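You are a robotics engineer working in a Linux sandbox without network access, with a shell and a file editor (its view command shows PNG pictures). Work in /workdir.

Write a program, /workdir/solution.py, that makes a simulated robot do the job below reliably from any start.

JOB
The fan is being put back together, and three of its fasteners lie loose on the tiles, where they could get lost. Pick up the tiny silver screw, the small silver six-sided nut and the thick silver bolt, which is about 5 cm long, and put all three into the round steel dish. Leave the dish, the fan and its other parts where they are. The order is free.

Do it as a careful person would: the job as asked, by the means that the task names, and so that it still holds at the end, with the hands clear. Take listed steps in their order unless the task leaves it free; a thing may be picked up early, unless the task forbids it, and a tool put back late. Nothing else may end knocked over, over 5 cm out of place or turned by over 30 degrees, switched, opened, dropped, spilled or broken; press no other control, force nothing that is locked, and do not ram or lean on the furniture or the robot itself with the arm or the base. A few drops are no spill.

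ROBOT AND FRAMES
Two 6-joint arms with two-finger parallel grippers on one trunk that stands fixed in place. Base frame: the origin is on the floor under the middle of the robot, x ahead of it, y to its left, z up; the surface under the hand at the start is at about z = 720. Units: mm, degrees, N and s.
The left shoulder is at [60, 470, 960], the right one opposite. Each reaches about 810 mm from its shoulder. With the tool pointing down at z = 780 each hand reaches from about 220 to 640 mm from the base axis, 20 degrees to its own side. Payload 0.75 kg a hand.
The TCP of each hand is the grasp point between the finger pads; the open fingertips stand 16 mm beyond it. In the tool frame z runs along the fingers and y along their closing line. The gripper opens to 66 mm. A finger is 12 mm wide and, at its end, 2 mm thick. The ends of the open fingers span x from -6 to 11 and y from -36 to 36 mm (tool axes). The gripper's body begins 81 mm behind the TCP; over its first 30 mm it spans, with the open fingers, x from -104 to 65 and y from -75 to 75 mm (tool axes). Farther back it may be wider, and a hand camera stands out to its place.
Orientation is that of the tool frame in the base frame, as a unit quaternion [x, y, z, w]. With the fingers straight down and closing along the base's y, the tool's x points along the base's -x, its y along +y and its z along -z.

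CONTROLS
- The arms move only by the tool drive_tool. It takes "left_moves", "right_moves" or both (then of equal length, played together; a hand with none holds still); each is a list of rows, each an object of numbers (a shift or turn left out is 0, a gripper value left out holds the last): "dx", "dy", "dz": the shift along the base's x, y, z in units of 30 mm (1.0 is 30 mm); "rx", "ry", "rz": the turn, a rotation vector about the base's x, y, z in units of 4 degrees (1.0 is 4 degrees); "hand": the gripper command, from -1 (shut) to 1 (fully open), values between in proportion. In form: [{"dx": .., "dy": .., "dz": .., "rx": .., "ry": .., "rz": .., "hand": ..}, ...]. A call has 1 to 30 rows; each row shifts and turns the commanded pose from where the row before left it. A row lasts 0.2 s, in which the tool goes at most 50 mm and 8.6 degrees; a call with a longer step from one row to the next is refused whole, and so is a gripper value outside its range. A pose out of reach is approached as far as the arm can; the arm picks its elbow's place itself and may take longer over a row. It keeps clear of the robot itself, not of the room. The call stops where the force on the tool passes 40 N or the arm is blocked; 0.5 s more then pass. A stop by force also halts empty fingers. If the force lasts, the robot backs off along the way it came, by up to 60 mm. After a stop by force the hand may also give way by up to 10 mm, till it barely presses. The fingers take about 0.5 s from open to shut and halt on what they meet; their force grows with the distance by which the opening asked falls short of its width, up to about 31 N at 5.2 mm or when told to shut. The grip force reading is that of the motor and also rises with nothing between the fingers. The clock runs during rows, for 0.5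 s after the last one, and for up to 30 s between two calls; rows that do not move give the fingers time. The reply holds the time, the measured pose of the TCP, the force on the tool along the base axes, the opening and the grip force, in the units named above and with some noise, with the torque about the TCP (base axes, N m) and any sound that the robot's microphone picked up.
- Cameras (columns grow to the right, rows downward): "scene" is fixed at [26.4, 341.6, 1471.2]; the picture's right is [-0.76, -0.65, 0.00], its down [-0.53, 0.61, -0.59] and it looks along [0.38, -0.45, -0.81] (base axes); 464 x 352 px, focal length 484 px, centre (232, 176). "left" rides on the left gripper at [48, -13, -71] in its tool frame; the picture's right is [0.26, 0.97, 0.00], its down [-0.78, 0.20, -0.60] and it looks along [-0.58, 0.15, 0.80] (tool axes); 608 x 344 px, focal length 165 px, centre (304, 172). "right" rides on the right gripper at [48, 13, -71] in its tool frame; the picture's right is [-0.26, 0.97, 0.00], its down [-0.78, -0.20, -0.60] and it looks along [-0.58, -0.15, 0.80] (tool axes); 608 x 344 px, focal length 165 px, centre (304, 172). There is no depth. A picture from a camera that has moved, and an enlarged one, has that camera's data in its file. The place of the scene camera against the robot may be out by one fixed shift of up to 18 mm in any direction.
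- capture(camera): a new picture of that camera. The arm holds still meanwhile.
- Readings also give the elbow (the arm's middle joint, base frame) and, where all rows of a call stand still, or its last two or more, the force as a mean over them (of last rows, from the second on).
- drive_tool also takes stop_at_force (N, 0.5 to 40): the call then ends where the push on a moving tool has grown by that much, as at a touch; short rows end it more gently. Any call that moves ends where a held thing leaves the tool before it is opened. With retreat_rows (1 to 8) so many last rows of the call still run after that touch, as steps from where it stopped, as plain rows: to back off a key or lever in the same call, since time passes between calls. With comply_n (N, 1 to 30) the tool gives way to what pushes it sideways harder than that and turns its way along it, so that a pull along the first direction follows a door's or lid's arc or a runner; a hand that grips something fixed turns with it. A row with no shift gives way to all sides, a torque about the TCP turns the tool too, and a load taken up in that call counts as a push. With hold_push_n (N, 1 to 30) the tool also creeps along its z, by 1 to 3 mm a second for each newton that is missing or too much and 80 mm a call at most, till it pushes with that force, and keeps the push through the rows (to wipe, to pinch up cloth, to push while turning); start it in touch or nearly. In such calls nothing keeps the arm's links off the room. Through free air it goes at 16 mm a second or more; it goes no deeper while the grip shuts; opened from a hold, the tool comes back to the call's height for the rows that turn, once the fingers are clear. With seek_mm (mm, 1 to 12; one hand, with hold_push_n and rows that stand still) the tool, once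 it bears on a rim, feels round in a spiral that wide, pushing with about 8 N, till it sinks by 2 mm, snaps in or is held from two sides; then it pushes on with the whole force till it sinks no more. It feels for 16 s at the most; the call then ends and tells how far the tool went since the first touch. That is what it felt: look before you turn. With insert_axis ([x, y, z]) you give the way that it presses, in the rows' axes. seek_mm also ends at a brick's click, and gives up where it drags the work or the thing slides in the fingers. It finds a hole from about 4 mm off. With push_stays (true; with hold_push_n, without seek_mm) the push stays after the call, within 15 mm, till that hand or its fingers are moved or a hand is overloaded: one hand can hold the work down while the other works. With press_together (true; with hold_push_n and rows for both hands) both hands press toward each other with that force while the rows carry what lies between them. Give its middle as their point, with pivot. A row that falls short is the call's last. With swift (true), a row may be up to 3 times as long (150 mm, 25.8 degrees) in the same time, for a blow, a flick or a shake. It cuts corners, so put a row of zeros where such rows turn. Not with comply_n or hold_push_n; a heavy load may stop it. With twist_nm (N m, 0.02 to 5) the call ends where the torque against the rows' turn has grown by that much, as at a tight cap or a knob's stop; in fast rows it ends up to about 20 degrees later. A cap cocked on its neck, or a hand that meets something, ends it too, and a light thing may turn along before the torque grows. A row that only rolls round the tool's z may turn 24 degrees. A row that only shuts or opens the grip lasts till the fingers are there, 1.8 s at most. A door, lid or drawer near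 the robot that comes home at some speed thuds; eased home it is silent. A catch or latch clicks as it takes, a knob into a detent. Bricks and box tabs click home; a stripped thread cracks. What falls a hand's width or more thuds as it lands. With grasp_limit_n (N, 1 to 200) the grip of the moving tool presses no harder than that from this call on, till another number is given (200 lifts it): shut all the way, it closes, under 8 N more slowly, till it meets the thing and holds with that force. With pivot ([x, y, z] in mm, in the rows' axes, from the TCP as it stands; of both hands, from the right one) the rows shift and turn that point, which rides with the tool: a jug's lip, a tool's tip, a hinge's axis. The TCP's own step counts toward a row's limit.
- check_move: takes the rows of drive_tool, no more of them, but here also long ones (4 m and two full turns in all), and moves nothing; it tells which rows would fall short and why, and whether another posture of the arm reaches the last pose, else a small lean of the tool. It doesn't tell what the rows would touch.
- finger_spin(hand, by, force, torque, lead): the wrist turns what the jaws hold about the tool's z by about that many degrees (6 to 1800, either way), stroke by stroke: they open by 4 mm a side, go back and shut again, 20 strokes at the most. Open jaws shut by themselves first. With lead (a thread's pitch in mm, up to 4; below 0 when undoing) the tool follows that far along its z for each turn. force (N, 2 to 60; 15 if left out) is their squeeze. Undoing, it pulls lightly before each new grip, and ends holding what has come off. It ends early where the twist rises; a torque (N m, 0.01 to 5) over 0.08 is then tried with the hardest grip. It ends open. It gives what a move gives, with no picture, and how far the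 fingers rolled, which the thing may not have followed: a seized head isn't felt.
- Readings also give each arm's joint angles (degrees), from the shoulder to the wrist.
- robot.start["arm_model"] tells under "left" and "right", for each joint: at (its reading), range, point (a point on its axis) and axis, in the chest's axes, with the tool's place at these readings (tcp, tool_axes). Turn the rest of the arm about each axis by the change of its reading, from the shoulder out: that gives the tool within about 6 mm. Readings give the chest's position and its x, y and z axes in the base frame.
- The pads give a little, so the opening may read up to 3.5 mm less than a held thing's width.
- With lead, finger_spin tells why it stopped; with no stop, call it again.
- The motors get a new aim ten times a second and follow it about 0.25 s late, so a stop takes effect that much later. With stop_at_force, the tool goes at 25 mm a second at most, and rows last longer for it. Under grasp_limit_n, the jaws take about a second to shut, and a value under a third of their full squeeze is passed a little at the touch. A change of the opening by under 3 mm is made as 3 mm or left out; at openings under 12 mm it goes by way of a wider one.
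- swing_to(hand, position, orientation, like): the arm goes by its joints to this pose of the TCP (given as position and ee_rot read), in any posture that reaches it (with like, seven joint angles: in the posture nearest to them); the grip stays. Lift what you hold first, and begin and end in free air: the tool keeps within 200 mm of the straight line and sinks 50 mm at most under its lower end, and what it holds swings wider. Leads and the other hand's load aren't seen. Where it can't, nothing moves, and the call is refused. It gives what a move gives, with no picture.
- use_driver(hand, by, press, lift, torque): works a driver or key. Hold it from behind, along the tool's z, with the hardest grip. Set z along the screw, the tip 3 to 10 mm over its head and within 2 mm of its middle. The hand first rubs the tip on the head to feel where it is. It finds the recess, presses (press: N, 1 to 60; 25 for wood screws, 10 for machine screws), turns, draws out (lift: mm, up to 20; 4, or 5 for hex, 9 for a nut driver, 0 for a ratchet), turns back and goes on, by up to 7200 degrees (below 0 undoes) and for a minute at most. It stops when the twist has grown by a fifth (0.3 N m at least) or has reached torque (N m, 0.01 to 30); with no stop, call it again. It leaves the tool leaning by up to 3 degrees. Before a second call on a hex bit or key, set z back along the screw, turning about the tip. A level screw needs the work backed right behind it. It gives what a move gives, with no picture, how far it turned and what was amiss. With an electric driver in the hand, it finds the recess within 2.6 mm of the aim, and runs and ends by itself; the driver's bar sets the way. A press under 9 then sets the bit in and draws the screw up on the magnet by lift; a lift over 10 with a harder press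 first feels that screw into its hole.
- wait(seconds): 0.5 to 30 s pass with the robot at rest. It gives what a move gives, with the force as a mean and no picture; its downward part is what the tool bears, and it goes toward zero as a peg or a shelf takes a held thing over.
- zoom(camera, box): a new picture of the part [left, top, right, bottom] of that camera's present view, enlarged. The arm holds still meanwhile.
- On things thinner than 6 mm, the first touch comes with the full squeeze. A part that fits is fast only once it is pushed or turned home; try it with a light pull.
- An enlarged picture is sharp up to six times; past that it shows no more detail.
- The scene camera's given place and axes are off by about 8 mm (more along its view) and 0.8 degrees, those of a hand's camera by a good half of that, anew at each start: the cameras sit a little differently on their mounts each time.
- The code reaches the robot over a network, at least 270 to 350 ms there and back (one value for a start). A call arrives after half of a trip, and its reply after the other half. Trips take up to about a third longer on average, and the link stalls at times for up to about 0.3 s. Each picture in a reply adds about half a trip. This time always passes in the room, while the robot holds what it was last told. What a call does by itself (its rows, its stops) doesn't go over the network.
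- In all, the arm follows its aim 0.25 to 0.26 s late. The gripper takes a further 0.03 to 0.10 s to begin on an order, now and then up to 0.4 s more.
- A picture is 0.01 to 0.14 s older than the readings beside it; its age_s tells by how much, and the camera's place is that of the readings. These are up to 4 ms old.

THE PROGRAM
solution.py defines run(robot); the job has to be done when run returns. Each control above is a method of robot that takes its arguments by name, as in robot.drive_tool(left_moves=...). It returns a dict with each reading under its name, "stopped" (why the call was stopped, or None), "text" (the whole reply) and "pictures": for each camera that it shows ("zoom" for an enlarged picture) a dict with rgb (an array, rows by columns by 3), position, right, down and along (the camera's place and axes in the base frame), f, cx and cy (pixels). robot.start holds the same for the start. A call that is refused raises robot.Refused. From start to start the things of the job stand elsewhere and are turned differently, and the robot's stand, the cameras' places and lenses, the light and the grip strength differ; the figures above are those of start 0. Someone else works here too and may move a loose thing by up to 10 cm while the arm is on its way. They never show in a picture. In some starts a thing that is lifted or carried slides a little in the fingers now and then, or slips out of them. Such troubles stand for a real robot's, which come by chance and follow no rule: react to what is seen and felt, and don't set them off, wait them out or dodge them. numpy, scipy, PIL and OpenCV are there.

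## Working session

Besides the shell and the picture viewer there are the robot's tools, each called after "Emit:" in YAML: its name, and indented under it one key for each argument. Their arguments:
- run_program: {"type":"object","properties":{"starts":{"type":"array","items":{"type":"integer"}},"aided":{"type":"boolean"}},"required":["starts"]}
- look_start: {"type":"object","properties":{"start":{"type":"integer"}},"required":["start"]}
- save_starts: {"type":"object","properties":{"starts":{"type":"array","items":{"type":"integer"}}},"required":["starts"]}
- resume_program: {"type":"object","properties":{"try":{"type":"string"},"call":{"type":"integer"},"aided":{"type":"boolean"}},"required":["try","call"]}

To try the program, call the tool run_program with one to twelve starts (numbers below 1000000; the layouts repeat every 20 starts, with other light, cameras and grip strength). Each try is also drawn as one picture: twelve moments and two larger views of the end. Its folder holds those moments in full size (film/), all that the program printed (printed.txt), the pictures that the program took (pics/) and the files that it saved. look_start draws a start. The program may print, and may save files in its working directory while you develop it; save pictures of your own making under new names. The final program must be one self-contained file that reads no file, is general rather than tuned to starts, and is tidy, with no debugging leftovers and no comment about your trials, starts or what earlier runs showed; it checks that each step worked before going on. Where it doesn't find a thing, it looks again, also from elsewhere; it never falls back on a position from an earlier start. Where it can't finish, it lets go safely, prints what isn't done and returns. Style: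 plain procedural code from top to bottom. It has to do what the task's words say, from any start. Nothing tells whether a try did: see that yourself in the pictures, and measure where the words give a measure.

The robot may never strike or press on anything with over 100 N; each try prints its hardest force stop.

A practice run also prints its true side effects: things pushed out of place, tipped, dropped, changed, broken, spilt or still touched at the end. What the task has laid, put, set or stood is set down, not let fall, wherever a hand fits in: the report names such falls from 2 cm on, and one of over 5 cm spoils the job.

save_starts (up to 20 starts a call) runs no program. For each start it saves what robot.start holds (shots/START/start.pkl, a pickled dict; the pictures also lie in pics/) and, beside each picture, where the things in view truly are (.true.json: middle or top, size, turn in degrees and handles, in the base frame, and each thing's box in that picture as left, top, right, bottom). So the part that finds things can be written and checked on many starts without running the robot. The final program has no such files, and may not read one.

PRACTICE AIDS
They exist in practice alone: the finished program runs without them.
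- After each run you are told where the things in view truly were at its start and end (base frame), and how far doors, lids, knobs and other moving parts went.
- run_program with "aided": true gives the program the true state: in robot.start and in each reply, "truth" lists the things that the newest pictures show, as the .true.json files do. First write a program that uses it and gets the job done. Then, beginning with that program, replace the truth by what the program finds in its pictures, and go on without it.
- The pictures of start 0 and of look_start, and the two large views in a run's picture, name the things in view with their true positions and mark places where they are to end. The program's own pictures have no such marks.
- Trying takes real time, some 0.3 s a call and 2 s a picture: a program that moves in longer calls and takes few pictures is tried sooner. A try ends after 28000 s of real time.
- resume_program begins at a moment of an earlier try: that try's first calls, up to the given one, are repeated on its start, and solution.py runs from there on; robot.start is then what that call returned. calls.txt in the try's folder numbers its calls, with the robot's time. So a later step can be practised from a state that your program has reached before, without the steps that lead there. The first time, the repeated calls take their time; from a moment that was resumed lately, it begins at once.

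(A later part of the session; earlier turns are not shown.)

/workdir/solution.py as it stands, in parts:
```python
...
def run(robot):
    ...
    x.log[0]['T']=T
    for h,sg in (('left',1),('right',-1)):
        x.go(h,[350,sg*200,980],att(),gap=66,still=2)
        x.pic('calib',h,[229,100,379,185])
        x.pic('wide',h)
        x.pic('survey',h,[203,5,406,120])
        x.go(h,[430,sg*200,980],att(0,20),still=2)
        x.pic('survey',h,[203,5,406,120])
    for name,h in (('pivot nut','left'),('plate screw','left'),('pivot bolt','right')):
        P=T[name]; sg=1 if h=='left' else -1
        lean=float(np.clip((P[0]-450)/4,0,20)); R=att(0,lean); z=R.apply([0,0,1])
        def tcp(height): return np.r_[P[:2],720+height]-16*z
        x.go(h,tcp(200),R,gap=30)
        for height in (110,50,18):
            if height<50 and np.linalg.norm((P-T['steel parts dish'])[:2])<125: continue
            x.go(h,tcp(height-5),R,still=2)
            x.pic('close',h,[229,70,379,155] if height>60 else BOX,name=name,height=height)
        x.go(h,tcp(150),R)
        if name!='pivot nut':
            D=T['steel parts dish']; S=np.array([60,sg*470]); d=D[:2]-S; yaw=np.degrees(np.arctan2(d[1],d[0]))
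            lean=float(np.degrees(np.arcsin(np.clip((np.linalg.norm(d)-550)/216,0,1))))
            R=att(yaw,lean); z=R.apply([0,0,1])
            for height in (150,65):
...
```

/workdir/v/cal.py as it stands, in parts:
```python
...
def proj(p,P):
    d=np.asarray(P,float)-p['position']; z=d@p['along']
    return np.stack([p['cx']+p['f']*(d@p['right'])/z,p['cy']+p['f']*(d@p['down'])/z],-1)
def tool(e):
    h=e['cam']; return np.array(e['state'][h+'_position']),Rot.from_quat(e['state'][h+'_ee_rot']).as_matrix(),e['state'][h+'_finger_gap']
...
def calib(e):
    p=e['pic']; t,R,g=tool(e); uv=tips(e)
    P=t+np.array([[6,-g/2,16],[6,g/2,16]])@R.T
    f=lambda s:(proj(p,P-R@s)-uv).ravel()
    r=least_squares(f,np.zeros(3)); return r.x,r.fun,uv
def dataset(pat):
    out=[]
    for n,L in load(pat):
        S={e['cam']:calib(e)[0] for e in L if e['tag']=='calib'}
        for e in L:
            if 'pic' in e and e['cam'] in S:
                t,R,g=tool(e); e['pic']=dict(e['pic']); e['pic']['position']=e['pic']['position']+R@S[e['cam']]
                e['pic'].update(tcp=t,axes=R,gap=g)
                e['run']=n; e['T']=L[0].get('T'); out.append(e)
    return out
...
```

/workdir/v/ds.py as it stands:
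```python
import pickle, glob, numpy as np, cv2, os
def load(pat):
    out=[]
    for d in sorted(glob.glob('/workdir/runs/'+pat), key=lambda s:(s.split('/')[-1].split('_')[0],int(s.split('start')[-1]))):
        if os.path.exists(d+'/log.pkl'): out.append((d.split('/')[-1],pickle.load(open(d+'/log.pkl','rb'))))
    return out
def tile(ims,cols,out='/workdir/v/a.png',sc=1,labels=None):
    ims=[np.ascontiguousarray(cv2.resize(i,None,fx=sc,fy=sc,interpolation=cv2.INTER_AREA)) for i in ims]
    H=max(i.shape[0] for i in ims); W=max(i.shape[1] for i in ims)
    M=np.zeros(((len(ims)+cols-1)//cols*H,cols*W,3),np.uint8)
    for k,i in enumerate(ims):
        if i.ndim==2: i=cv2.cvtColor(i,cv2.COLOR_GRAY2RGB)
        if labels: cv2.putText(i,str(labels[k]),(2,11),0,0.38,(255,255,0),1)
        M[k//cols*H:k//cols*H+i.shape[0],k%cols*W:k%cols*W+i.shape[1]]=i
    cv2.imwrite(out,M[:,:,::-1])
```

View /workdir/v/a.png

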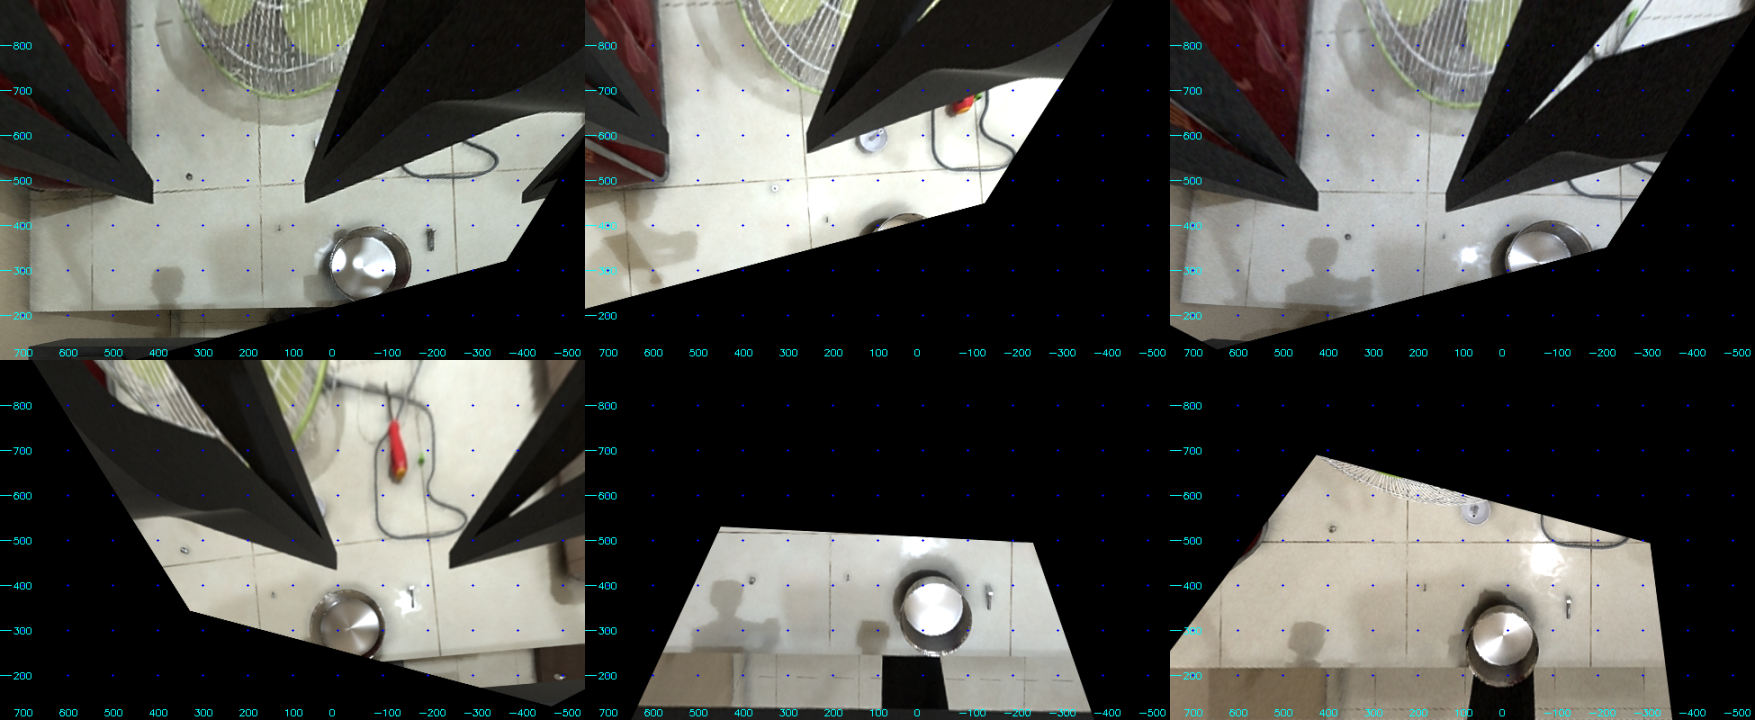

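```bash
cd /workdir/v; cat > per.py <<'E'
import cv2
import numpy as np
from scipy.signal import fftconvolve

TABLE_Z = 720.0
TIP = 16.0
DISH_RIM, DISH_HEIGHT, DISH_FLOOR = 73.0, 41.0, 60.0
GRID = 0.5

def blur(a, s): return cv2.GaussianBlur(a, (0, 0), s)

def project(pic, points):
    ray = np.asarray(points, float) - pic["position"]
    depth = np.maximum(ray @ pic["along"], 2.0)
    return np.stack([pic["cx"] + pic["f"] * (ray @ pic["right"]) / depth,
                     pic["cy"] + pic["f"] * (ray @ pic["down"]) / depth], -1)

def finger_corners(side, gap, up):
    near, far, thick = 6 + 0.41 * up, -6 - 0.22 * up, 2 + 0.31 * up
    return np.array([[x, side * (gap / 2 + y), TIP - up] for x, y in ((near, thick), (near, 0), (far, 0), (far, thick))])

def free_pixels(pic):
    free = np.ones(pic["rgb"].shape[:2], np.uint8)
    for side in (-1, 1):
        corners = np.vstack([finger_corners(side, pic["gap"], up) for up in (0, 65)])
        cv2.fillConvexPoly(free, cv2.convexHull(project(pic, pic["tcp"] + corners @ pic["axes"].T).astype(np.int32)), 0)
    return free

def top_view(pic, middle, half, z, step):
    ticks = np.arange(-half + step / 2, half, step)
    x, y = np.meshgrid(middle[0] + ticks, middle[1] + ticks, indexing="ij")
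    u, v = np.moveaxis(project(pic, np.dstack([x, y, np.full_like(x, z)])).astype(np.float32) - 0.5, -1, 0)
    grey = np.log(pic["rgb"].mean(2, dtype=np.float32) + 25)
    return (cv2.remap(grey, u, v, cv2.INTER_LINEAR, borderMode=cv2.BORDER_REPLICATE),
            cv2.remap(free_pixels(pic), u, v, cv2.INTER_NEAREST))

def shrink(mask, px):
    return cv2.erode(mask, cv2.getStructuringElement(cv2.MORPH_ELLIPSE, (2 * px + 1,) * 2)) > 0

def edges(grey, seen):
    gx, gy = np.gradient(blur(grey, 1.1))
    g = (gx + 1j * gy) * shrink(seen, 3)
    noise = np.median(np.abs(g[g != 0])) if g.any() else 1.0
    return g * g / (np.abs(g) ** 2 + (3 * noise) ** 2)

def ring_score(field, radius, width):
    n = int(radius + 3 * width)
    x, y = np.mgrid[-n:n + 1, -n:n + 1]
    weight = np.exp(-0.5 * ((np.hypot(x, y) - radius) / width) ** 2)
    return fftconvolve(field, weight * np.exp(-2j * np.arctan2(y, x)) / weight.sum(), "same").real

def roughness(grey, seen, step):
    gx, gy = np.gradient(blur(grey, 1.0))
    a, b, c = (blur(m, 0.9 / step) for m in (gx * gx, gx * gy, gy * gy))
    weak = np.sqrt(np.maximum((a + c) / 2 - np.hypot((a - c) / 2, b), 0))
    clear = shrink(seen, int(2.0 / step))
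    noise = np.median(weak[clear]) if clear.any() else 1.0
    return weak/noise, clear, noise
E
cat > f2.py <<'E'
from cal import *
import per
E=dataset('006_*')
good=[e for e in E if e['tag']=='close' and e['run'].split('start')[1] in('2','3','4','5','6','15')]
# nut radial profile
ims=[]
for e in good:
    if e['name']!='pivot nut': continue
    g,s=per.top_view(e['pic'],e['T'][e['name']],30,726.5,.2)
    F=per.edges(g,s); rs=np.arange(2.6,8,.2)
    S=np.array([per.ring_score(F,r/.2,1.) for r in rs])
    sc=S[(rs>3)&(rs<4.5)].max(0)+S[(rs>5.5)&(rs<7)].max(0)
    i,j=np.unravel_index(sc.argmax(),sc.shape)
    print(e['run'][4:],e['height'],(np.array([i,j])*.2-30).round(),(S[:,i,j]*10).round().astype(int))
print(rs)
for e in E:
    if e['tag']=='dish' and e['run'].split('start')[1] in('2','4','6') :
        c=e['T']['steel parts dish']; o=[]
        for z,rs in((761,np.arange(64,82,1.)),(722,np.arange(52,72,1.))):
            g,s=per.top_view(e['pic'],c,120,z,1.); F=per.edges(g,s)
            S=np.array([per.ring_score(F,r,1.) for r in rs]); k,i,j=np.unravel_index(S.argmax(),S.shape)
            o+=[rs[k],i-120,j-120,S.max().round(2),'|']
        print(e['run'],e['cam'],e['height'],*o)
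E
python3 f2.py
```

```text
start2 110 [ 5. -7.] [1 1 1 1 1 1 2 3 3 2 1 0 0 0 0 0 0 2 3 4 4 3 2 1 1 2 2]
start2 50 [ 5. -3.] [1 1 1 1 1 2 3 4 5 4 2 1 0 0 1 1 2 4 6 8 8 6 3 2 1 1 1]
start2 18 [ 5. -1.] [1 0 1 2 2 3 3 4 5 4 3 1 0 0 0 0 1 3 5 7 8 7 4 2 1 1 1]
start3 110 [ 4. -6.] [2 3 3 3 4 5 7 8 7 5 2 1 0 0 0 1 4 6 8 7 5 3 3 4 5 5 5]
start3 50 [ 3. -4.] [3 3 2 3 4 5 6 7 6 4 1 0 0 0 0 1 3 6 8 8 7 5 4 4 4 4 4]
start3 18 [-20.  19.] [2 2 2 2 3 3 3 3 3 3 3 3 3 3 3 3 3 2 2 1 1 1 1 1 1 1 1]
start4 110 [2. 2.] [-1  0  1  3  6  8  9  9  8  5  2  1  0  0  0  1  2  5  6  6  4  2  1  1  2  3  3]
start4 50 [2. 1.] [-1 -1 -1 -1  1  3  4  5  4  3  1  0  0  0  0  1  3  5  5  5  4  3  2  2  2  2  2]
start4 18 [2. 2.] [2 1 1 1 2 4 4 4 3 2 1 1 0 0 0 1 3 5 6 5 4 2 1 0 0 0 1]
start5 110 [ 1. -2.] [1 2 2 2 3 5 6 6 5 4 2 1 1 0 1 2 3 5 5 5 3 2 2 2 3 3 3]
start5 50 [-23.  19.] [1 1 1 1 1 2 2 2 3 3 3 3 3 3 3 3 2 2 2 2 2 1 1 0 0 0 0]
start5 18 [-20.   6.] [ 1  1  2  2  3  4  4  5  5  5  5  4  4  4  4  4  3  3  2  1  1  1  0  0  0  0 -1]
start6 110 [-2. -6.] [4 6 6 5 5 5 5 4 3 2 2 1 1 1 1 2 2 2 3 3 4 5 4 3 2 2 2]
start6 50 [-0.  8.] [0 0 0 0 1 1 1 1 1 2 2 3 3 3 3 3 2 2 1 1 0 0 0 0 0 0 0]
start6 18 [-26.  24.] [4 4 4 4 3 3 2 1 1 0 0 0 0 0 0 0 0 0 0 0 0 0 0 0 0 0 0]
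start15 110 [ -2. -14.] [2 2 3 4 5 7 7 7 7 5 2 1 0 0 0 1 3 6 8 8 7 4 3 3 3 3 3]
start15 50 [ -1. -10.] [2 3 4 5 5 5 6 6 6 5 3 1 0 0 0 2 4 7 8 8 5 3 2 2 2 2 2]
start15 18 [-1. -8.] [3 3 2 2 3 5 7 8 8 6 3 1 0 0 0 2 4 5 6 5 4 2 2 2 2 2 2]
[2.6 2.8 3.  3.2 3.4 3.6 3.8 4.  4.2 4.4 4.6 4.8 5.  5.2 5.4 5.6 5.8 6.  6.2 6.4 6.6 6.8 7.  7.2 7.4 7.6 7.8]
006_start2 left 150 66.0 -2 -11 0.42 | 68.0 -8 -24 0.62 |
006_start2 left 65 65.0 1 -5 0.34 | 71.0 -3 -23 0.48 |
006_start2 right 150 74.0 5 -9 0.57 | 66.0 7 -8 0.6 |
006_start2 right 65 64.0 13 -15 0.42 | 67.0 7 -6 0.52 |
006_start4 left 150 64.0 7 11 0.56 | 66.0 5 2 0.79 |
006_start4 left 65 64.0 10 9 0.27 | 67.0 6 -1 0.44 |
006_start4 right 150 72.0 9 -4 0.54 | 65.0 8 -2 0.57 |
006_start4 right 65 72.0 5 0 0.41 | 66.0 5 2 0.48 |
006_start6 left 150 64.0 -3 9 0.38 | 67.0 -7 -3 0.59 |
006_start6 left 65 64.0 5 11 0.23 | 68.0 0 0 0.32 |
006_start6 right 150 73.0 -4 4 0.54 | 65.0 -6 7 0.55 |
006_start6 right 65 64.0 4 -6 0.36 | 67.0 -2 6 0.5 |
```

```bash
cd /workdir/v; cat >> per.py <<'E'

def dish_score(pic, middle, half, step=1.5):
    rim = edges(*top_view(pic, middle, half, TABLE_Z + DISH_HEIGHT, step))
    floor = edges(*top_view(pic, middle, half, TABLE_Z + 2, step))
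    best = []
    for scale in (0.94, 0.97, 1.0, 1.03, 1.06, 1.09):
        a = ring_score(rim, 73 * scale / step, 1.0)
        b = cv2.dilate(ring_score(floor, 66 * (1 + (scale - 1) * 0.6) / step, 1.3), np.ones((7, 7)))
        s = np.sqrt(np.maximum(a, 0) * np.maximum(b, 0))
        i = np.unravel_index(s.argmax(), s.shape)
        s2=s.copy(); cv2.circle(s2,(int(i[1]),int(i[0])),int(30/step),0,-1)
        best.append((s[i], np.asarray(middle[:2]) - half + (np.array(i) + 0.5) * step, scale, a[i], b[i],s2.max()))
    return max(best, key=lambda b: b[0])+(max(b[5] for b in best),)
E
cat > f3.py <<'E'
from cal import *
import per,cal
E=dataset('006_*')
ims=[]
for e in E:
    if e['tag'] in('dish','dishz','wide') and e['run'].split('start')[1] in('2','3','4','5','6','15'):
        c=e['T']['steel parts dish']
        r=per.dish_score(e['pic'],c,210)
        if e['tag']=='wide' or e['height']==150 and e['tag']=='dish': print()
        print(e['run'][9:],e['cam'][0],e['tag'],e.get('height',''),r[0].round(2),(r[1]-c[:2]).round(),r[2],r[6].round(2),end=' | ')
        im=e['pic']['rgb'].copy(); a=np.linspace(0,6.28,40)
        for u in per.project(e['pic'],np.c_[r[1][0]+73*r[2]*np.cos(a),r[1][1]+73*r[2]*np.sin(a),761+0*a]): cv2.circle(im,(int(u[0]),int(u[1])),2,(255,0,0),-1)
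        if e['tag']=='dishz': ims.append(im)
tile(ims,6,sc=.45)
E
python3 f3.py
```

```text
2 l wide  0.34 [  7. -38.] 1.09 0.3 | 
2 r wide  0.31 [  2. -31.] 0.94 0.2 | 
2 l dish 150 0.48 [-10. -19.] 1.03 0.22 | 2 l dishz 150 0.43 [ -7. -17.] 1.03 0.18 | 2 l dish 65 0.35 [ -1. -17.] 1.06 0.16 | 2 l dishz 65 0.22 [ -4. -14.] 1.03 0.1 | 
2 r dish 150 0.6 [ 8. -8.] 1.0 0.29 | 2 r dishz 150 0.49 [ 8. -8.] 1.0 0.2 | 2 r dish 65 0.44 [ 8. -7.] 1.0 0.17 | 2 r dishz 65 0.26 [ 8. -7.] 1.0 0.1 | 
3 l wide  0.42 [  7. -16.] 1.06 0.3 | 
3 r wide  0.37 [16. -5.] 0.97 0.17 | 
3 l dish 150 0.52 [  2. -10.] 1.0 0.28 | 3 l dishz 150 0.49 [  2. -10.] 1.0 0.22 | 3 l dish 65 0.32 [  5. -10.] 1.0 0.21 | 3 l dishz 65 0.24 [ 2. -7.] 1.0 0.1 | 
3 r dish 150 0.56 [7. 2.] 0.94 0.25 | 3 r dishz 150 0.51 [7. 2.] 0.94 0.22 | 3 r dish 65 0.42 [5. 4.] 0.94 0.18 | 3 r dishz 65 0.32 [5. 2.] 0.94 0.14 | 
4 l wide  0.68 [10. 11.] 0.94 0.44 | 
4 r wide  0.45 [ 19. -20.] 1.03 0.23 | 
4 l dish 150 0.61 [4. 4.] 0.97 0.24 | 4 l dishz 150 0.52 [4. 2.] 0.97 0.2 | 4 l dish 65 0.3 [5. 1.] 1.0 0.13 | 4 l dishz 65 0.22 [2. 4.] 1.0 0.1 | 
4 r dish 150 0.57 [ 8. -4.] 0.97 0.26 | 4 r dishz 150 0.51 [ 8. -4.] 0.97 0.2 | 4 r dish 65 0.44 [5. 1.] 0.97 0.21 | 4 r dishz 65 0.31 [ 5. -1.] 0.97 0.14 | 
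5 l wide  0.56 [  7. -11.] 1.06 0.33 | 
5 r wide  0.37 [-2.  2.] 1.0 0.22 | 
5 l dish 150 0.64 [-5. -7.] 1.0 0.28 | 5 l dishz 150 0.53 [-2. -8.] 1.0 0.22 | 5 l dish 65 0.37 [ 1. -5.] 1.06 0.16 | 5 l dishz 65 0.28 [ 1. -5.] 1.06 0.12 | 
5 r dish 150 0.6 [5. 5.] 0.97 0.3 | 5 r dishz 150 0.5 [7. 5.] 1.0 0.21 | 5 r dish 65 0.43 [10.  1.] 0.94 0.17 | 5 r dishz 65 0.31 [5. 4.] 1.0 0.12 | 
6 l wide  0.34 [-23. -20.] 1.09 0.3 | 
6 r wide  0.39 [-2. 16.] 1.03 0.21 | 
6 l dish 150 0.41 [-4. -2.] 1.0 0.15 | 6 l dishz 150 0.32 [-4. -2.] 1.0 0.12 | 6 l dish 65 0.21 [-1.  5.] 1.0 0.11 | 6 l dishz 65 0.12 [2. 2.] 1.0 0.08 | 
6 r dish 150 0.55 [-4.  4.] 1.0 0.24 | 6 r dishz 150 0.48 [-2.  5.] 1.0 0.2 | 6 r dish 65 0.4 [1. 4.] 1.0 0.18 | 6 r dishz 65 0.27 [-1.  2.] 1.0 0.12 | 
15 l wide  0.35 [ -8. -31.] 1.06 0.27 | 
15 r wide  0.33 [-7. -1.] 1.03 0.22 | 
15 l dish 150 0.53 [-10. -17.] 1.0 0.25 | 15 l dishz 150 0.49 [-10. -17.] 1.0 0.2 | 15 l dish 65 0.4 [ -4. -17.] 1.03 0.18 | 15 l dishz 65 0.26 [ -1. -23.] 1.0 0.11 | 
15 r dish 150 0.6 [4. 1.] 0.97 0.27 | 15 r dishz 150 0.57 [ 2. -1.] 0.97 0.24 | 15 r dish 65 0.51 [ 2. -1.] 0.97 0.22 | 15 r dishz 65 0.4 [4. 1.] 0.97 0.16 | 
```

View /workdir/v/a.png

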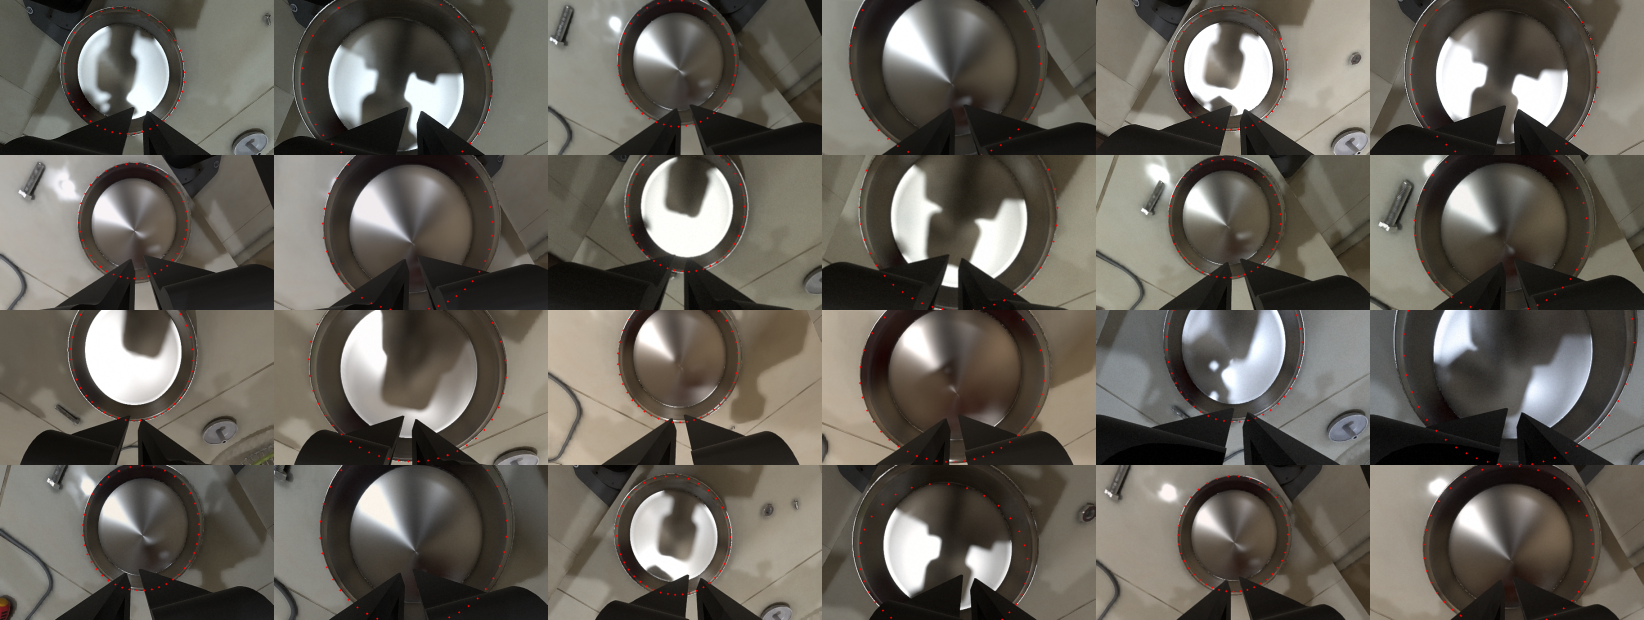

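```bash
cd /workdir/v; cat >> per.py <<'E'

def outline_points(gap):
    """Points on the outline of both fingertips, in tool axes."""
    share = np.linspace(0.1, 0.9, 12)[:, None]
    lines = []
    for side in (-1, 1):
        end, up = finger_corners(side, gap, 0), finger_corners(side, gap, 12)
        path = [up[0], end[0], end[1], end[2], up[2]]
        lines += [a + share * (b - a) for a, b in ((up[0], end[0]), (end[1], end[2]), (end[2], up[2]))]
    return np.array(lines)

def fit_mount(pic):
    grey = blur(np.log(pic["rgb"].mean(2, dtype=np.float32) + 10), 1.0)
    lines = pic["tcp"] + outline_points(pic["gap"]) @ pic["axes"].T
    flat = project(pic, lines)
    way = flat[:, -1] - flat[:, 0]
    out = np.c_[way[:, 1], -way[:, 0]] / np.linalg.norm(way, axis=1)[:, None] * np.repeat([1, -1], 3)[:, None]
    shift = np.zeros(3)
    for step, count in ((1.0, 16), (0.25, 6)):
        ticks = np.arange(-count, count + 1) * step
        tried = shift + np.stack(np.meshgrid(ticks, ticks, ticks), -1).reshape(-1, 3)
        seen = project(pic, lines - (tried @ pic["axes"].T)[:, None, None])
        levels = []
        for sign in (1, -1):
            u, v = np.moveaxis((seen + sign * (1 + 3 * step) * out[:, None]).astype(int), -1, 0)
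            levels.append(grey[v.clip(0, grey.shape[0] - 1), u.clip(0, grey.shape[1] - 1)])
        score = np.tanh(levels[0] - levels[1]).mean((1, 2))
        shift = tried[score.argmax()]
    return shift, score.max()
E
cat > f4.py <<'E'
from cal import *
import per,time
ims=[]
for n,L in load('006_*'):
    o=[]
    for e in L:
        if e['tag']=='calib':
            t,R,g=tool(e); p=dict(e['pic'],tcp=t,axes=R,gap=g); t0=time.time()
            s,q=per.fit_mount(p); s0,r,_=calib(e); o+=[s,q.round(2),s0.round(1) if abs(r).max()<3 else None,'|']
            im=p['rgb'].copy()
            for u in per.project(p,t+(per.outline_points(g).reshape(-1,3)-s)@R.T): cv2.circle(im,(int(u[0]),int(u[1])),1,(255,0,0),-1)
            ims.append(np.hstack([im[50:,:170],im[50:,-170:]]))
    print(n,*o)
print(time.time()-t0)
tile(ims[:10],5)
E
python3 f4.py
```

```text
006_start1 [-2.75  6.25 -1.5 ] 0.5 None | [ 0.5   1.25 -7.5 ] 0.48 [ 3.2  1.1 -7. ] |
006_start2 [-5.5  -1.25  2.25] 0.53 [-3.2 -1.1  2.9] | [-4.75 -0.75  1.5 ] 0.47 [-2.4 -0.8  1.7] |
006_start3 [-4.75 -1.   -0.5 ] 0.5 [-2.5 -0.9 -0.1] | [-8.25 -2.25 -3.5 ] 0.5 [-5.9 -2.4 -3. ] |
006_start4 [-4.25  4.5   2.  ] 0.35 [-3.   4.5 -5.2] | [-4.75 -2.25 -4.  ] 0.5 [-2.5 -2.2 -4.2] |
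006_start5 [ -0.25   1.25 -10.5 ] 0.48 [  2.1   1.4 -10.2] | [-2.5   2.25 -5.75] 0.46 [-0.4  2.1 -5.4] |
006_start6 [-12.25  -0.5    6.5 ] 0.48 [-10.3  -0.4   6.7] | [-4.75  1.25  6.  ] 0.36 [-3.7  1.5 -0. ] |
006_start7 [-5.75 -2.25 -0.5 ] 0.47 [-3.6 -2.3 -0. ] | [ -4.75   9.5  -13.5 ] 0.41 None |
006_start12 [-7.25 -1.    0.  ] 0.47 [-5.  -1.1  0.1] | [-9.   -2.25  0.  ] 0.49 None |
006_start13 [-10.    3.5   4. ] 0.49 None | [-1.75 -2.5   3.  ] 0.45 None |
006_start15 [-2.  -6.  -3.5] 0.45 [ 0.4 -6.  -3. ] | [ 3.25  0.   -5.25] 0.45 [ 5.7  0.1 -4.9] |
0.33615875244140625
```

View /workdir/v/a.png

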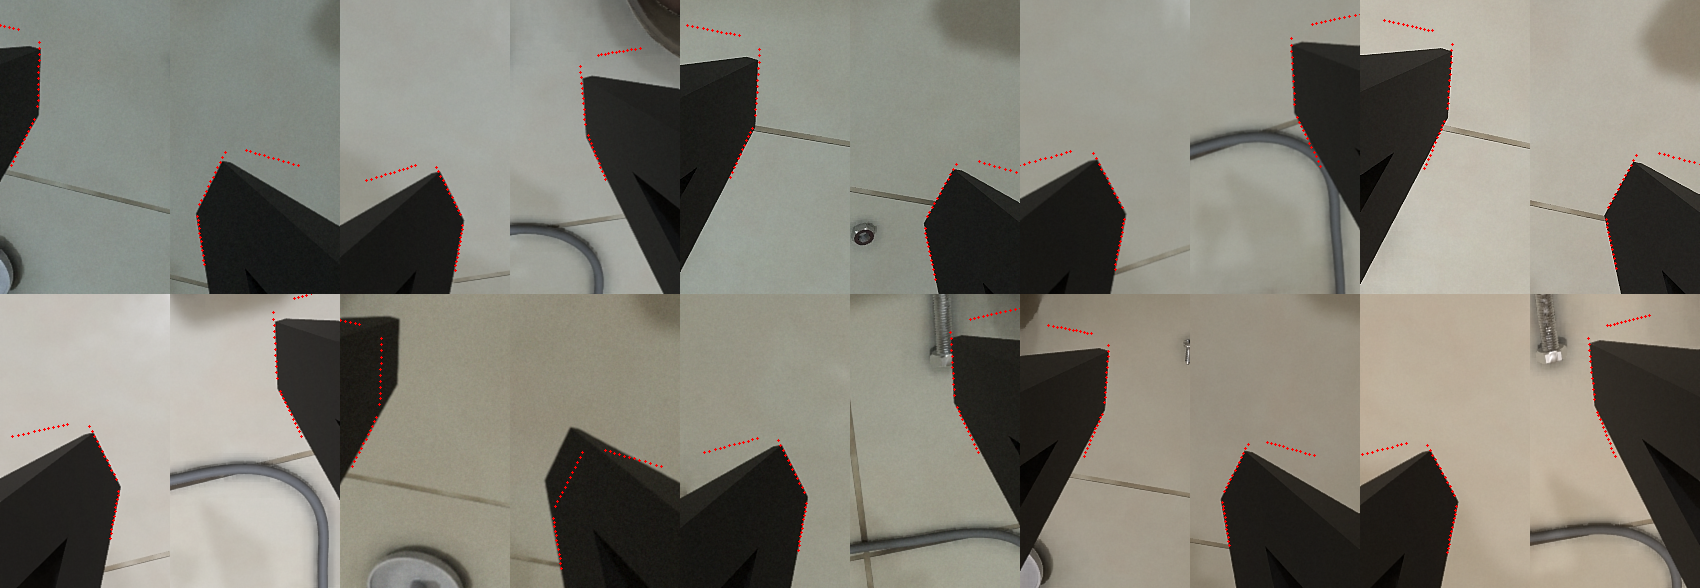

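```bash
cd /workdir/v; cat > f5.py <<'E'
from cal import *
import per,time
from scipy.ndimage import map_coordinates
from scipy.optimize import minimize
P=[]
for n,L in load('006_*'):
    for e in L:
        if e['tag']=='calib':
            t,R,g=tool(e); p=dict(e['pic'],tcp=t,axes=R,gap=g); s0,r,_=calib(e)
            if abs(r).max()<3:
                grey=p['rgb'].astype(np.float32).mean(2); dark=(grey<0.5*np.percentile(grey,75)).astype(np.uint8)
                dark=cv2.morphologyEx(dark,cv2.MORPH_OPEN,np.ones((3,3)))
                sd=cv2.distanceTransform(1-dark,cv2.DIST_L2,5)-cv2.distanceTransform(dark,cv2.DIST_L2,5)
                P.append((p,s0+[1.5,0,0],cv2.GaussianBlur(sd,(0,0),.7)))
def setm(m):
    def fc(side,gap,up):
        near,far,th=2.5+m[0]+m[1]*up,2.5-m[0]-m[2]*up,m[3]+.31*up
        return np.array([[x, side * (gap / 2 + y), 16 - up] for x, y in ((near, th), (near, 0), (far, 0), (far, th))])
    per.finger_corners=fc
def res(x):
    setm(x[:4]); o=[]
    for k,(p,s0,sd) in enumerate(P):
        u=per.project(p,p['tcp']+(per.outline_points(p['gap']).reshape(-1,3)-x[4+3*k:7+3*k])@p['axes'].T)-.5
        ok=(u[:,0]>2)&(u[:,0]<605)&(u[:,1]<341)
        o.append(map_coordinates(sd,u.T[::-1],order=1,mode='nearest')*ok)
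    return np.concatenate(o)
r=least_squares(res,np.r_[5,.3,.25,1,np.ravel([s for p,s,_ in P])],loss='soft_l1',diff_step=1e-3)
print(r.x[:4],np.median(abs(r.fun)),r.x[4:].reshape(-1,3).mean(0),r.x[4:].reshape(-1,3).std(0))
setm(r.x[:4])
for n,L in load('006_*'):
    o=[]
    for e in L:
        if e['tag']=='calib':
            t,R,g=tool(e); p=dict(e['pic'],tcp=t,axes=R,gap=g)
            s,q=per.fit_mount(p); o+=[s,q.round(2),'|']
    print(n,*o)
E
python3 f5.py
```

```text
[4.93 0.24 0.18 1.94] 0.6875694 [-0.58 -0.46 -2.55] [3.72 2.38 4.13]
006_start1 [ 1.    6.25 -1.25] 0.71 | [ 4.25  1.25 -7.5 ] 0.66 |
006_start2 [-1.5  -1.25  2.5 ] 0.7 | [-1.   -0.75  1.25] 0.75 |
006_start3 [-1.   -1.   -0.75] 0.82 | [-4.5  -2.25 -3.25] 0.79 |
006_start4 [-1.5  4.5 -5.5] 0.76 | [-1.   -2.25 -4.25] 0.81 |
006_start5 [  3.5    1.25 -10.75] 0.74 | [ 1.   2.  -5.5] 0.73 |
006_start6 [-8.75 -0.5   6.25] 0.68 | [-2.    1.5  -0.75] 0.75 |
006_start7 [-2.  -2.5 -0.5] 0.74 | [-10.25  -0.75   5.25] 0.49 |
006_start12 [-3.5  -1.   -0.25] 0.72 | [-5.25 -2.25 -0.25] 0.72 |
006_start13 [-6.25  3.5   3.75] 0.76 | [ 2.  -2.5  3. ] 0.73 |
006_start15 [ 2.  -6.  -3.5] 0.72 | [ 7.25  0.   -5.25] 0.73 |
```

```bash
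cd /workdir/v; python3 - <<'E'
s=open('per.py').read()
s=s.replace("near, far, thick = 6 + 0.41 * up, -6 - 0.22 * up, 2 + 0.31 * up","near, far, thick = 7.5 + 0.24 * up, -2.5 - 0.18 * up, 2 + 0.31 * up")
s+='''
def mm_per_pixel(pic, point):
    return max((np.asarray(point) - pic["position"]) @ pic["along"], 1.0) / pic["f"]

def rod_pattern(kind, angle):
    n = int({"screw": 14, "bolt": 31}[kind] / GRID)
    x, y = np.mgrid[-n:n + 1, -n:n + 1] * GRID
    along, across = x * np.cos(angle) + y * np.sin(angle), np.abs(y * np.cos(angle) - x * np.sin(angle))
    if kind == "screw":
        out = np.minimum(np.maximum(np.abs(along) - 6.5, across - 1.7), np.maximum(np.abs(along - 4.5) - 2.3, across - 3.2))
        near = out
    else:
        out = np.maximum(np.abs(along) - 23, across - 4)
        near = np.minimum(out, np.maximum(np.abs(np.abs(along) - 20) - 3, across - 7))
    inside, around = np.clip(0.5 - out / GRID, 0, 1), (near > 1.5) * np.clip((5.5 - near) / GRID, 0, 1)
    return (inside / inside.sum() - 1.5 * around / around.sum()).astype(np.float32)

def rough_map(pic, middle, half, z):
    step = max(0.2, 0.8 * mm_per_pixel(pic, [*middle[:2], z]))
    step = 2 * half / round(2 * half / step)
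    rough, clear, noise = roughness(*top_view(pic, middle, half, z, step), step)
    rough = np.where(clear, np.clip((rough - 1.3) / 2.2, 0, 1), 0.25).astype(np.float32)
    return cv2.resize(rough, (int(2 * half / GRID),) * 2, interpolation=cv2.INTER_AREA)

def match_rod(kind, pic, middle, half, table):
    rough = rough_map(pic, middle, half, table + {"screw": 3.5, "bolt": 6}[kind])
    best = (-9, None, 0)
    angles = np.arange(0, 360, 20) if kind == "screw" else np.arange(0, 180, 10)
    for spread in (angles, np.arange(-10, 11, 2.0)):
        for angle in np.radians(spread) + best[2]:
            score = cv2.filter2D(rough, -1, rod_pattern(kind, angle), borderType=cv2.BORDER_REPLICATE)
            i = np.unravel_index(score.argmax(), score.shape)
            if score[i] > best[0]:
                best = (score[i], np.asarray(middle[:2]) - half + (np.array(i) + 0.5) * GRID, angle)
    return best

def match_nut(pic, middle, half, table):
    step = max(0.22, 0.6 * mm_per_pixel(pic, [*middle[:2], table]))
    step = 2 * half / round(2 * half / step)
    field = edges(*top_view(pic, middle, half, table + 6.5, step))
    best = (-9, None, 0)
    for scale in (0.92, 1.0, 1.08):
        hole, face, rim = (r * scale / step for r in (3.95, 5.15, 6.35))
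        score = np.sqrt(ring_score(field, hole, 1.0).clip(0) * ring_score(field, rim, 1.0).clip(0)) - 0.6 * ring_score(field, face, 0.7).clip(0)
        i = np.unravel_index(score.argmax(), score.shape)
        if score[i] > best[0]:
            best = (score[i], i)
    score, i = best[:2]
    x, y = (np.indices(field.shape) - np.reshape(i, (2, 1, 1))) * step
    band = field[(np.hypot(x, y) > 6.9) & (np.hypot(x, y) < 10)]
    flats = np.angle((np.abs(band) * np.exp(3j * np.angle(band))).sum()) / 6
    return score, np.asarray(middle[:2]) - half + (np.array(i) + 0.5) * step, flats

def match(kind, pic, middle, half, table=TABLE_Z):
    return match_nut(pic, middle, half, table) if kind == "nut" else match_rod(kind, pic, middle, half, table)
'''
open('per.py','w').write(s)
s=open('cal.py').read()
s=s.replace("S={e['cam']:calib(e)[0] for e in L if e['tag']=='calib'}","import per; S={e['cam']:per.fit_mount(dict(e['pic'],**dict(zip(('tcp','axes','gap'),tool(e)))))[0] for e in L if e['tag']=='calib'}")
open('cal.py','w').write(s)
E
python3 -c "
from cal import *
pickle.dump(dataset('006_*'),open('e6.pkl','wb'))"
cat > f6.py <<'E'
from cal import *
import per,time
E=pickle.load(open('e6.pkl','rb'))
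last=None
for e in E:
    if e['tag']=='close':
        k=e['name'].split()[1]; c=e['T'][e['name']]
        if last!=(e['run'],k): print(); print(e['run'][9:],k,end=': '); last=(e['run'],k)
        r=per.match(k,e['pic'],c,48)
        o=[per.match(j,e['pic'],c,48)[0] for j in('nut','screw','bolt') if j!=k]
        ty=[t['yaw'] for t in e['truth'] if t['name']==e['name']]
        print('%.2f'%r[0],(r[1]-c[:2]).round(),'%d'%np.degrees(r[2]),(int((ty[0]+30)%60-30) if ty and k=='nut' else ''),'(%.2f %.2f)'%tuple(o),end=' | ')
E
time python3 f6.py
```

```text
1 nut: 0.77 [1. 4.] 23 -7 (0.78 0.32) | 0.57 [1. 3.] 17 -7 (0.81 0.34) | 0.72 [1. 2.] 14 -7 (0.73 0.37) | 
1 screw: 0.81 [-1.  5.] 172  (0.49 0.37) | 0.78 [-0.  3.] 180  (0.54 0.35) | 0.84 [-0.  2.] 180  (0.19 0.28) | 
1 bolt: 0.63 [-4. -7.] 0  (0.29 0.77) | 0.65 [-1. -6.] 0  (0.23 0.67) | 0.63 [-5. -5.] 0  (0.22 0.57) | 
2 nut: 0.35 [ 4. -7.] -21 6 (0.70 0.21) | 0.55 [ 4. -3.] -18 6 (0.45 0.25) | 0.56 [ 4. -1.] -19 6 (0.51 0.28) | 
2 screw: 0.73 [ -3. -14.] 180  (0.20 0.47) | 0.79 [ -2. -10.] 188  (0.18 0.40) | 0.74 [-1. -7.] 180  (0.18 0.28) | 
2 bolt: 0.63 [ 3. -9.] 0  (0.31 0.57) | 0.59 [ 4. -6.] 0  (0.27 0.54) | 0.61 [ 1. -4.] 6  (0.25 0.53) | 
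3 nut: 0.77 [ 3. -6.] 7 -22 (0.65 0.57) | 0.71 [ 2. -4.] 5 -22 (0.68 0.39) | 0.20 [ 6. -7.] 4 -2 (0.61 0.45) | 
3 screw: 0.72 [28. 33.] 0  (0.67 0.68) | 0.67 [ 5. 34.] 0  (0.20 0.58) | 0.68 [-1. -3.] 180  (0.17 0.30) | 
3 bolt: 0.57 [8. 2.] 0  (0.29 0.58) | 0.54 [7. 3.] 0  (0.31 0.48) | 0.62 [-2.  3.] 0  (0.34 0.56) | 
4 nut: 0.74 [1. 2.] -28 -1 (0.46 0.23) | 0.47 [1. 2.] -27 -1 (0.55 0.30) | 0.47 [1. 2.] -28 -1 (0.50 0.33) | 
4 screw: 0.89 [-0.  4.] 180  (0.20 0.33) | 0.84 [-0.  3.] 180  (0.17 0.33) | 0.89 [-0.  2.] 180  (0.19 0.30) | 
4 bolt: 0.82 [ 6. -3.] 0  (0.24 0.64) | 0.81 [4. 0.] 0  (0.20 0.61) | 
5 nut: 0.50 [-1. -2.] -5 -27 (0.69 0.64) | 0.19 [25. 12.] 2 26 (0.70 0.67) | 0.21 [-26.  16.] -2 26 (0.66 0.32) | 
5 screw: 0.71 [22. 36.] 0  (0.25 0.64) | 0.74 [-30.  37.] 190  (0.25 0.59) | 0.71 [-1. -0.] 180  (0.31 0.33) | 
5 bolt: 0.53 [0. 5.] 0  (0.33 0.57) | 0.56 [4. 3.] 0  (0.30 0.55) | 0.62 [-3.  3.] 0  (0.25 0.62) | 
6 nut: 0.45 [-3. -5.] 0 -30 (0.50 0.27) | 0.08 [-0.  9.] 12 -28 (0.14 0.09) | 0.12 [-12. -26.] -6 -28 (0.21 0.09) | 
6 screw: 0.92 [-7. -1.] 172  (0.17 0.31) | 0.87 [-2.  3.] 180  (0.18 0.31) | 0.88 [-0.  4.] 180  (0.19 0.26) | 
6 bolt: 0.75 [-2.  4.] 0  (0.27 0.50) | 0.75 [1. 2.] 0  (0.21 0.56) | 
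7 nut: 0.52 [-1. -1.] 11 -20 (0.47 0.30) | 0.70 [0. 1.] 11 -20 (0.64 0.33) | 0.79 [1. 1.] 5 -20 (0.39 0.30) | 
7 screw: 0.79 [-3. -1.] 180  (0.27 0.37) | 0.78 [-1.  0.] 180  (0.16 0.35) | 0.80 [-0.  1.] 180  (0.22 0.29) | 
7 bolt: 0.77 [ 3. -4.] 0  (0.26 0.51) | 0.76 [ 4. -2.] 0  (0.30 0.56) | 0.73 [ 3. -0.] 0  (0.23 0.46) | 
12 nut: 0.26 [-5.  6.] -28 -19 (0.60 0.18) | 0.53 [-2.  9.] 20 -19 (0.44 0.35) | 0.46 [-1. 10.] 29 -19 (0.53 0.43) | 
12 screw: 0.92 [-7.  5.] 180  (0.19 0.31) | 0.81 [-2.  7.] 180  (0.13 0.29) | 0.90 [-0.  7.] 180  (0.15 0.27) | 
12 bolt: 0.72 [3. 8.] 0  (0.26 0.48) | 0.74 [4. 6.] 0  (0.21 0.53) | 0.69 [-1.  5.] 0  (0.25 0.47) | 
13 nut: 0.73 [9. 5.] 8 -13 (0.49 0.28) | 0.50 [ 3. -0.] 4 -13 (0.44 0.30) | 0.65 [ 0. -3.] 4 -13 (0.51 0.21) | 
13 screw: 0.80 [7. 6.] 172  (0.23 0.34) | 0.63 [2. 0.] 180  (0.24 0.42) | 0.90 [-0. -2.] 172  (0.17 0.25) | 
13 bolt: 0.55 [3. 5.] 0  (0.30 0.55) | 0.55 [6. 5.] 0  (0.26 0.75) | 0.71 [-1.  6.] 0  (0.26 0.74) | 
15 nut: 0.79 [ -4. -14.] 4 -25 (0.80 0.37) | 0.70 [ -3. -10.] 3 -25 (0.88 0.36) | 0.68 [-2. -7.] 7 -25 (0.51 0.37) | 
15 screw: 0.69 [ -3. -14.] 172  (0.28 0.53) | 0.79 [-2. -9.] 180  (0.27 0.46) | 0.78 [-3. -7.] 180  (0.51 0.46) | 
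15 bolt: 0.69 [2. 2.] 0  (0.28 0.52) | 0.69 [2. 2.] 0  (0.25 0.55) | 0.69 [-3.  2.] 0  (0.21 0.57) | 
real	0m32.164s
user	0m28.049s
sys	0m4.696s
```

```bash
cd /workdir/v; cat > f7.py <<'E'
from cal import *
import per,time
E=pickle.load(open('e6.pkl','rb'))
ims=[];lb=[]
cm=lambda a,m:cv2.applyColorMap(np.clip(a/m*255,0,255).astype(np.uint8),cv2.COLORMAP_TURBO)[:,:,::-1]
for e in E:
    s=e['run'].split('start')[1]
    if e['tag']=='close' and (s,e['name'].split()[1],e['height']) in(('5','screw',110),('3','screw',50),('5','bolt',110),('13','bolt',50),('5','nut',18)) or e['tag']=='survey' and (s,e['cam']) in (('4','left'),('5','right')):
        c=e['T'][e['name']] if e['tag']=='close' else (e['T']['plate screw']+[20,20,0] if e['cam']=='left' else e['T']['pivot bolt'])
        p=e['pic']; step=max(.2,.8*per.mm_per_pixel(p,c))
        g,seen=per.top_view(p,c,48,724,step)
        if seen.mean()<.3: continue
        r,clear,noise=per.roughness(g,seen,step)
        gx,gy=np.gradient(per.blur(g,1.)); st=np.sqrt(per.blur(gx*gx+gy*gy,.9/step))
        rs=lambda a:cv2.resize(a,(300,300))
        ims+=[rs(np.clip(np.exp(g)-25,0,255).astype(np.uint8)),rs(cm(r*noise*clear,.03)),rs(cm(st*clear,.06))]; lb+=[s,'%.4f %.2f'%(noise,step),'']
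tile(ims,6,labels=lb)
E
python3 f7.py
```

```text
(no output)
```

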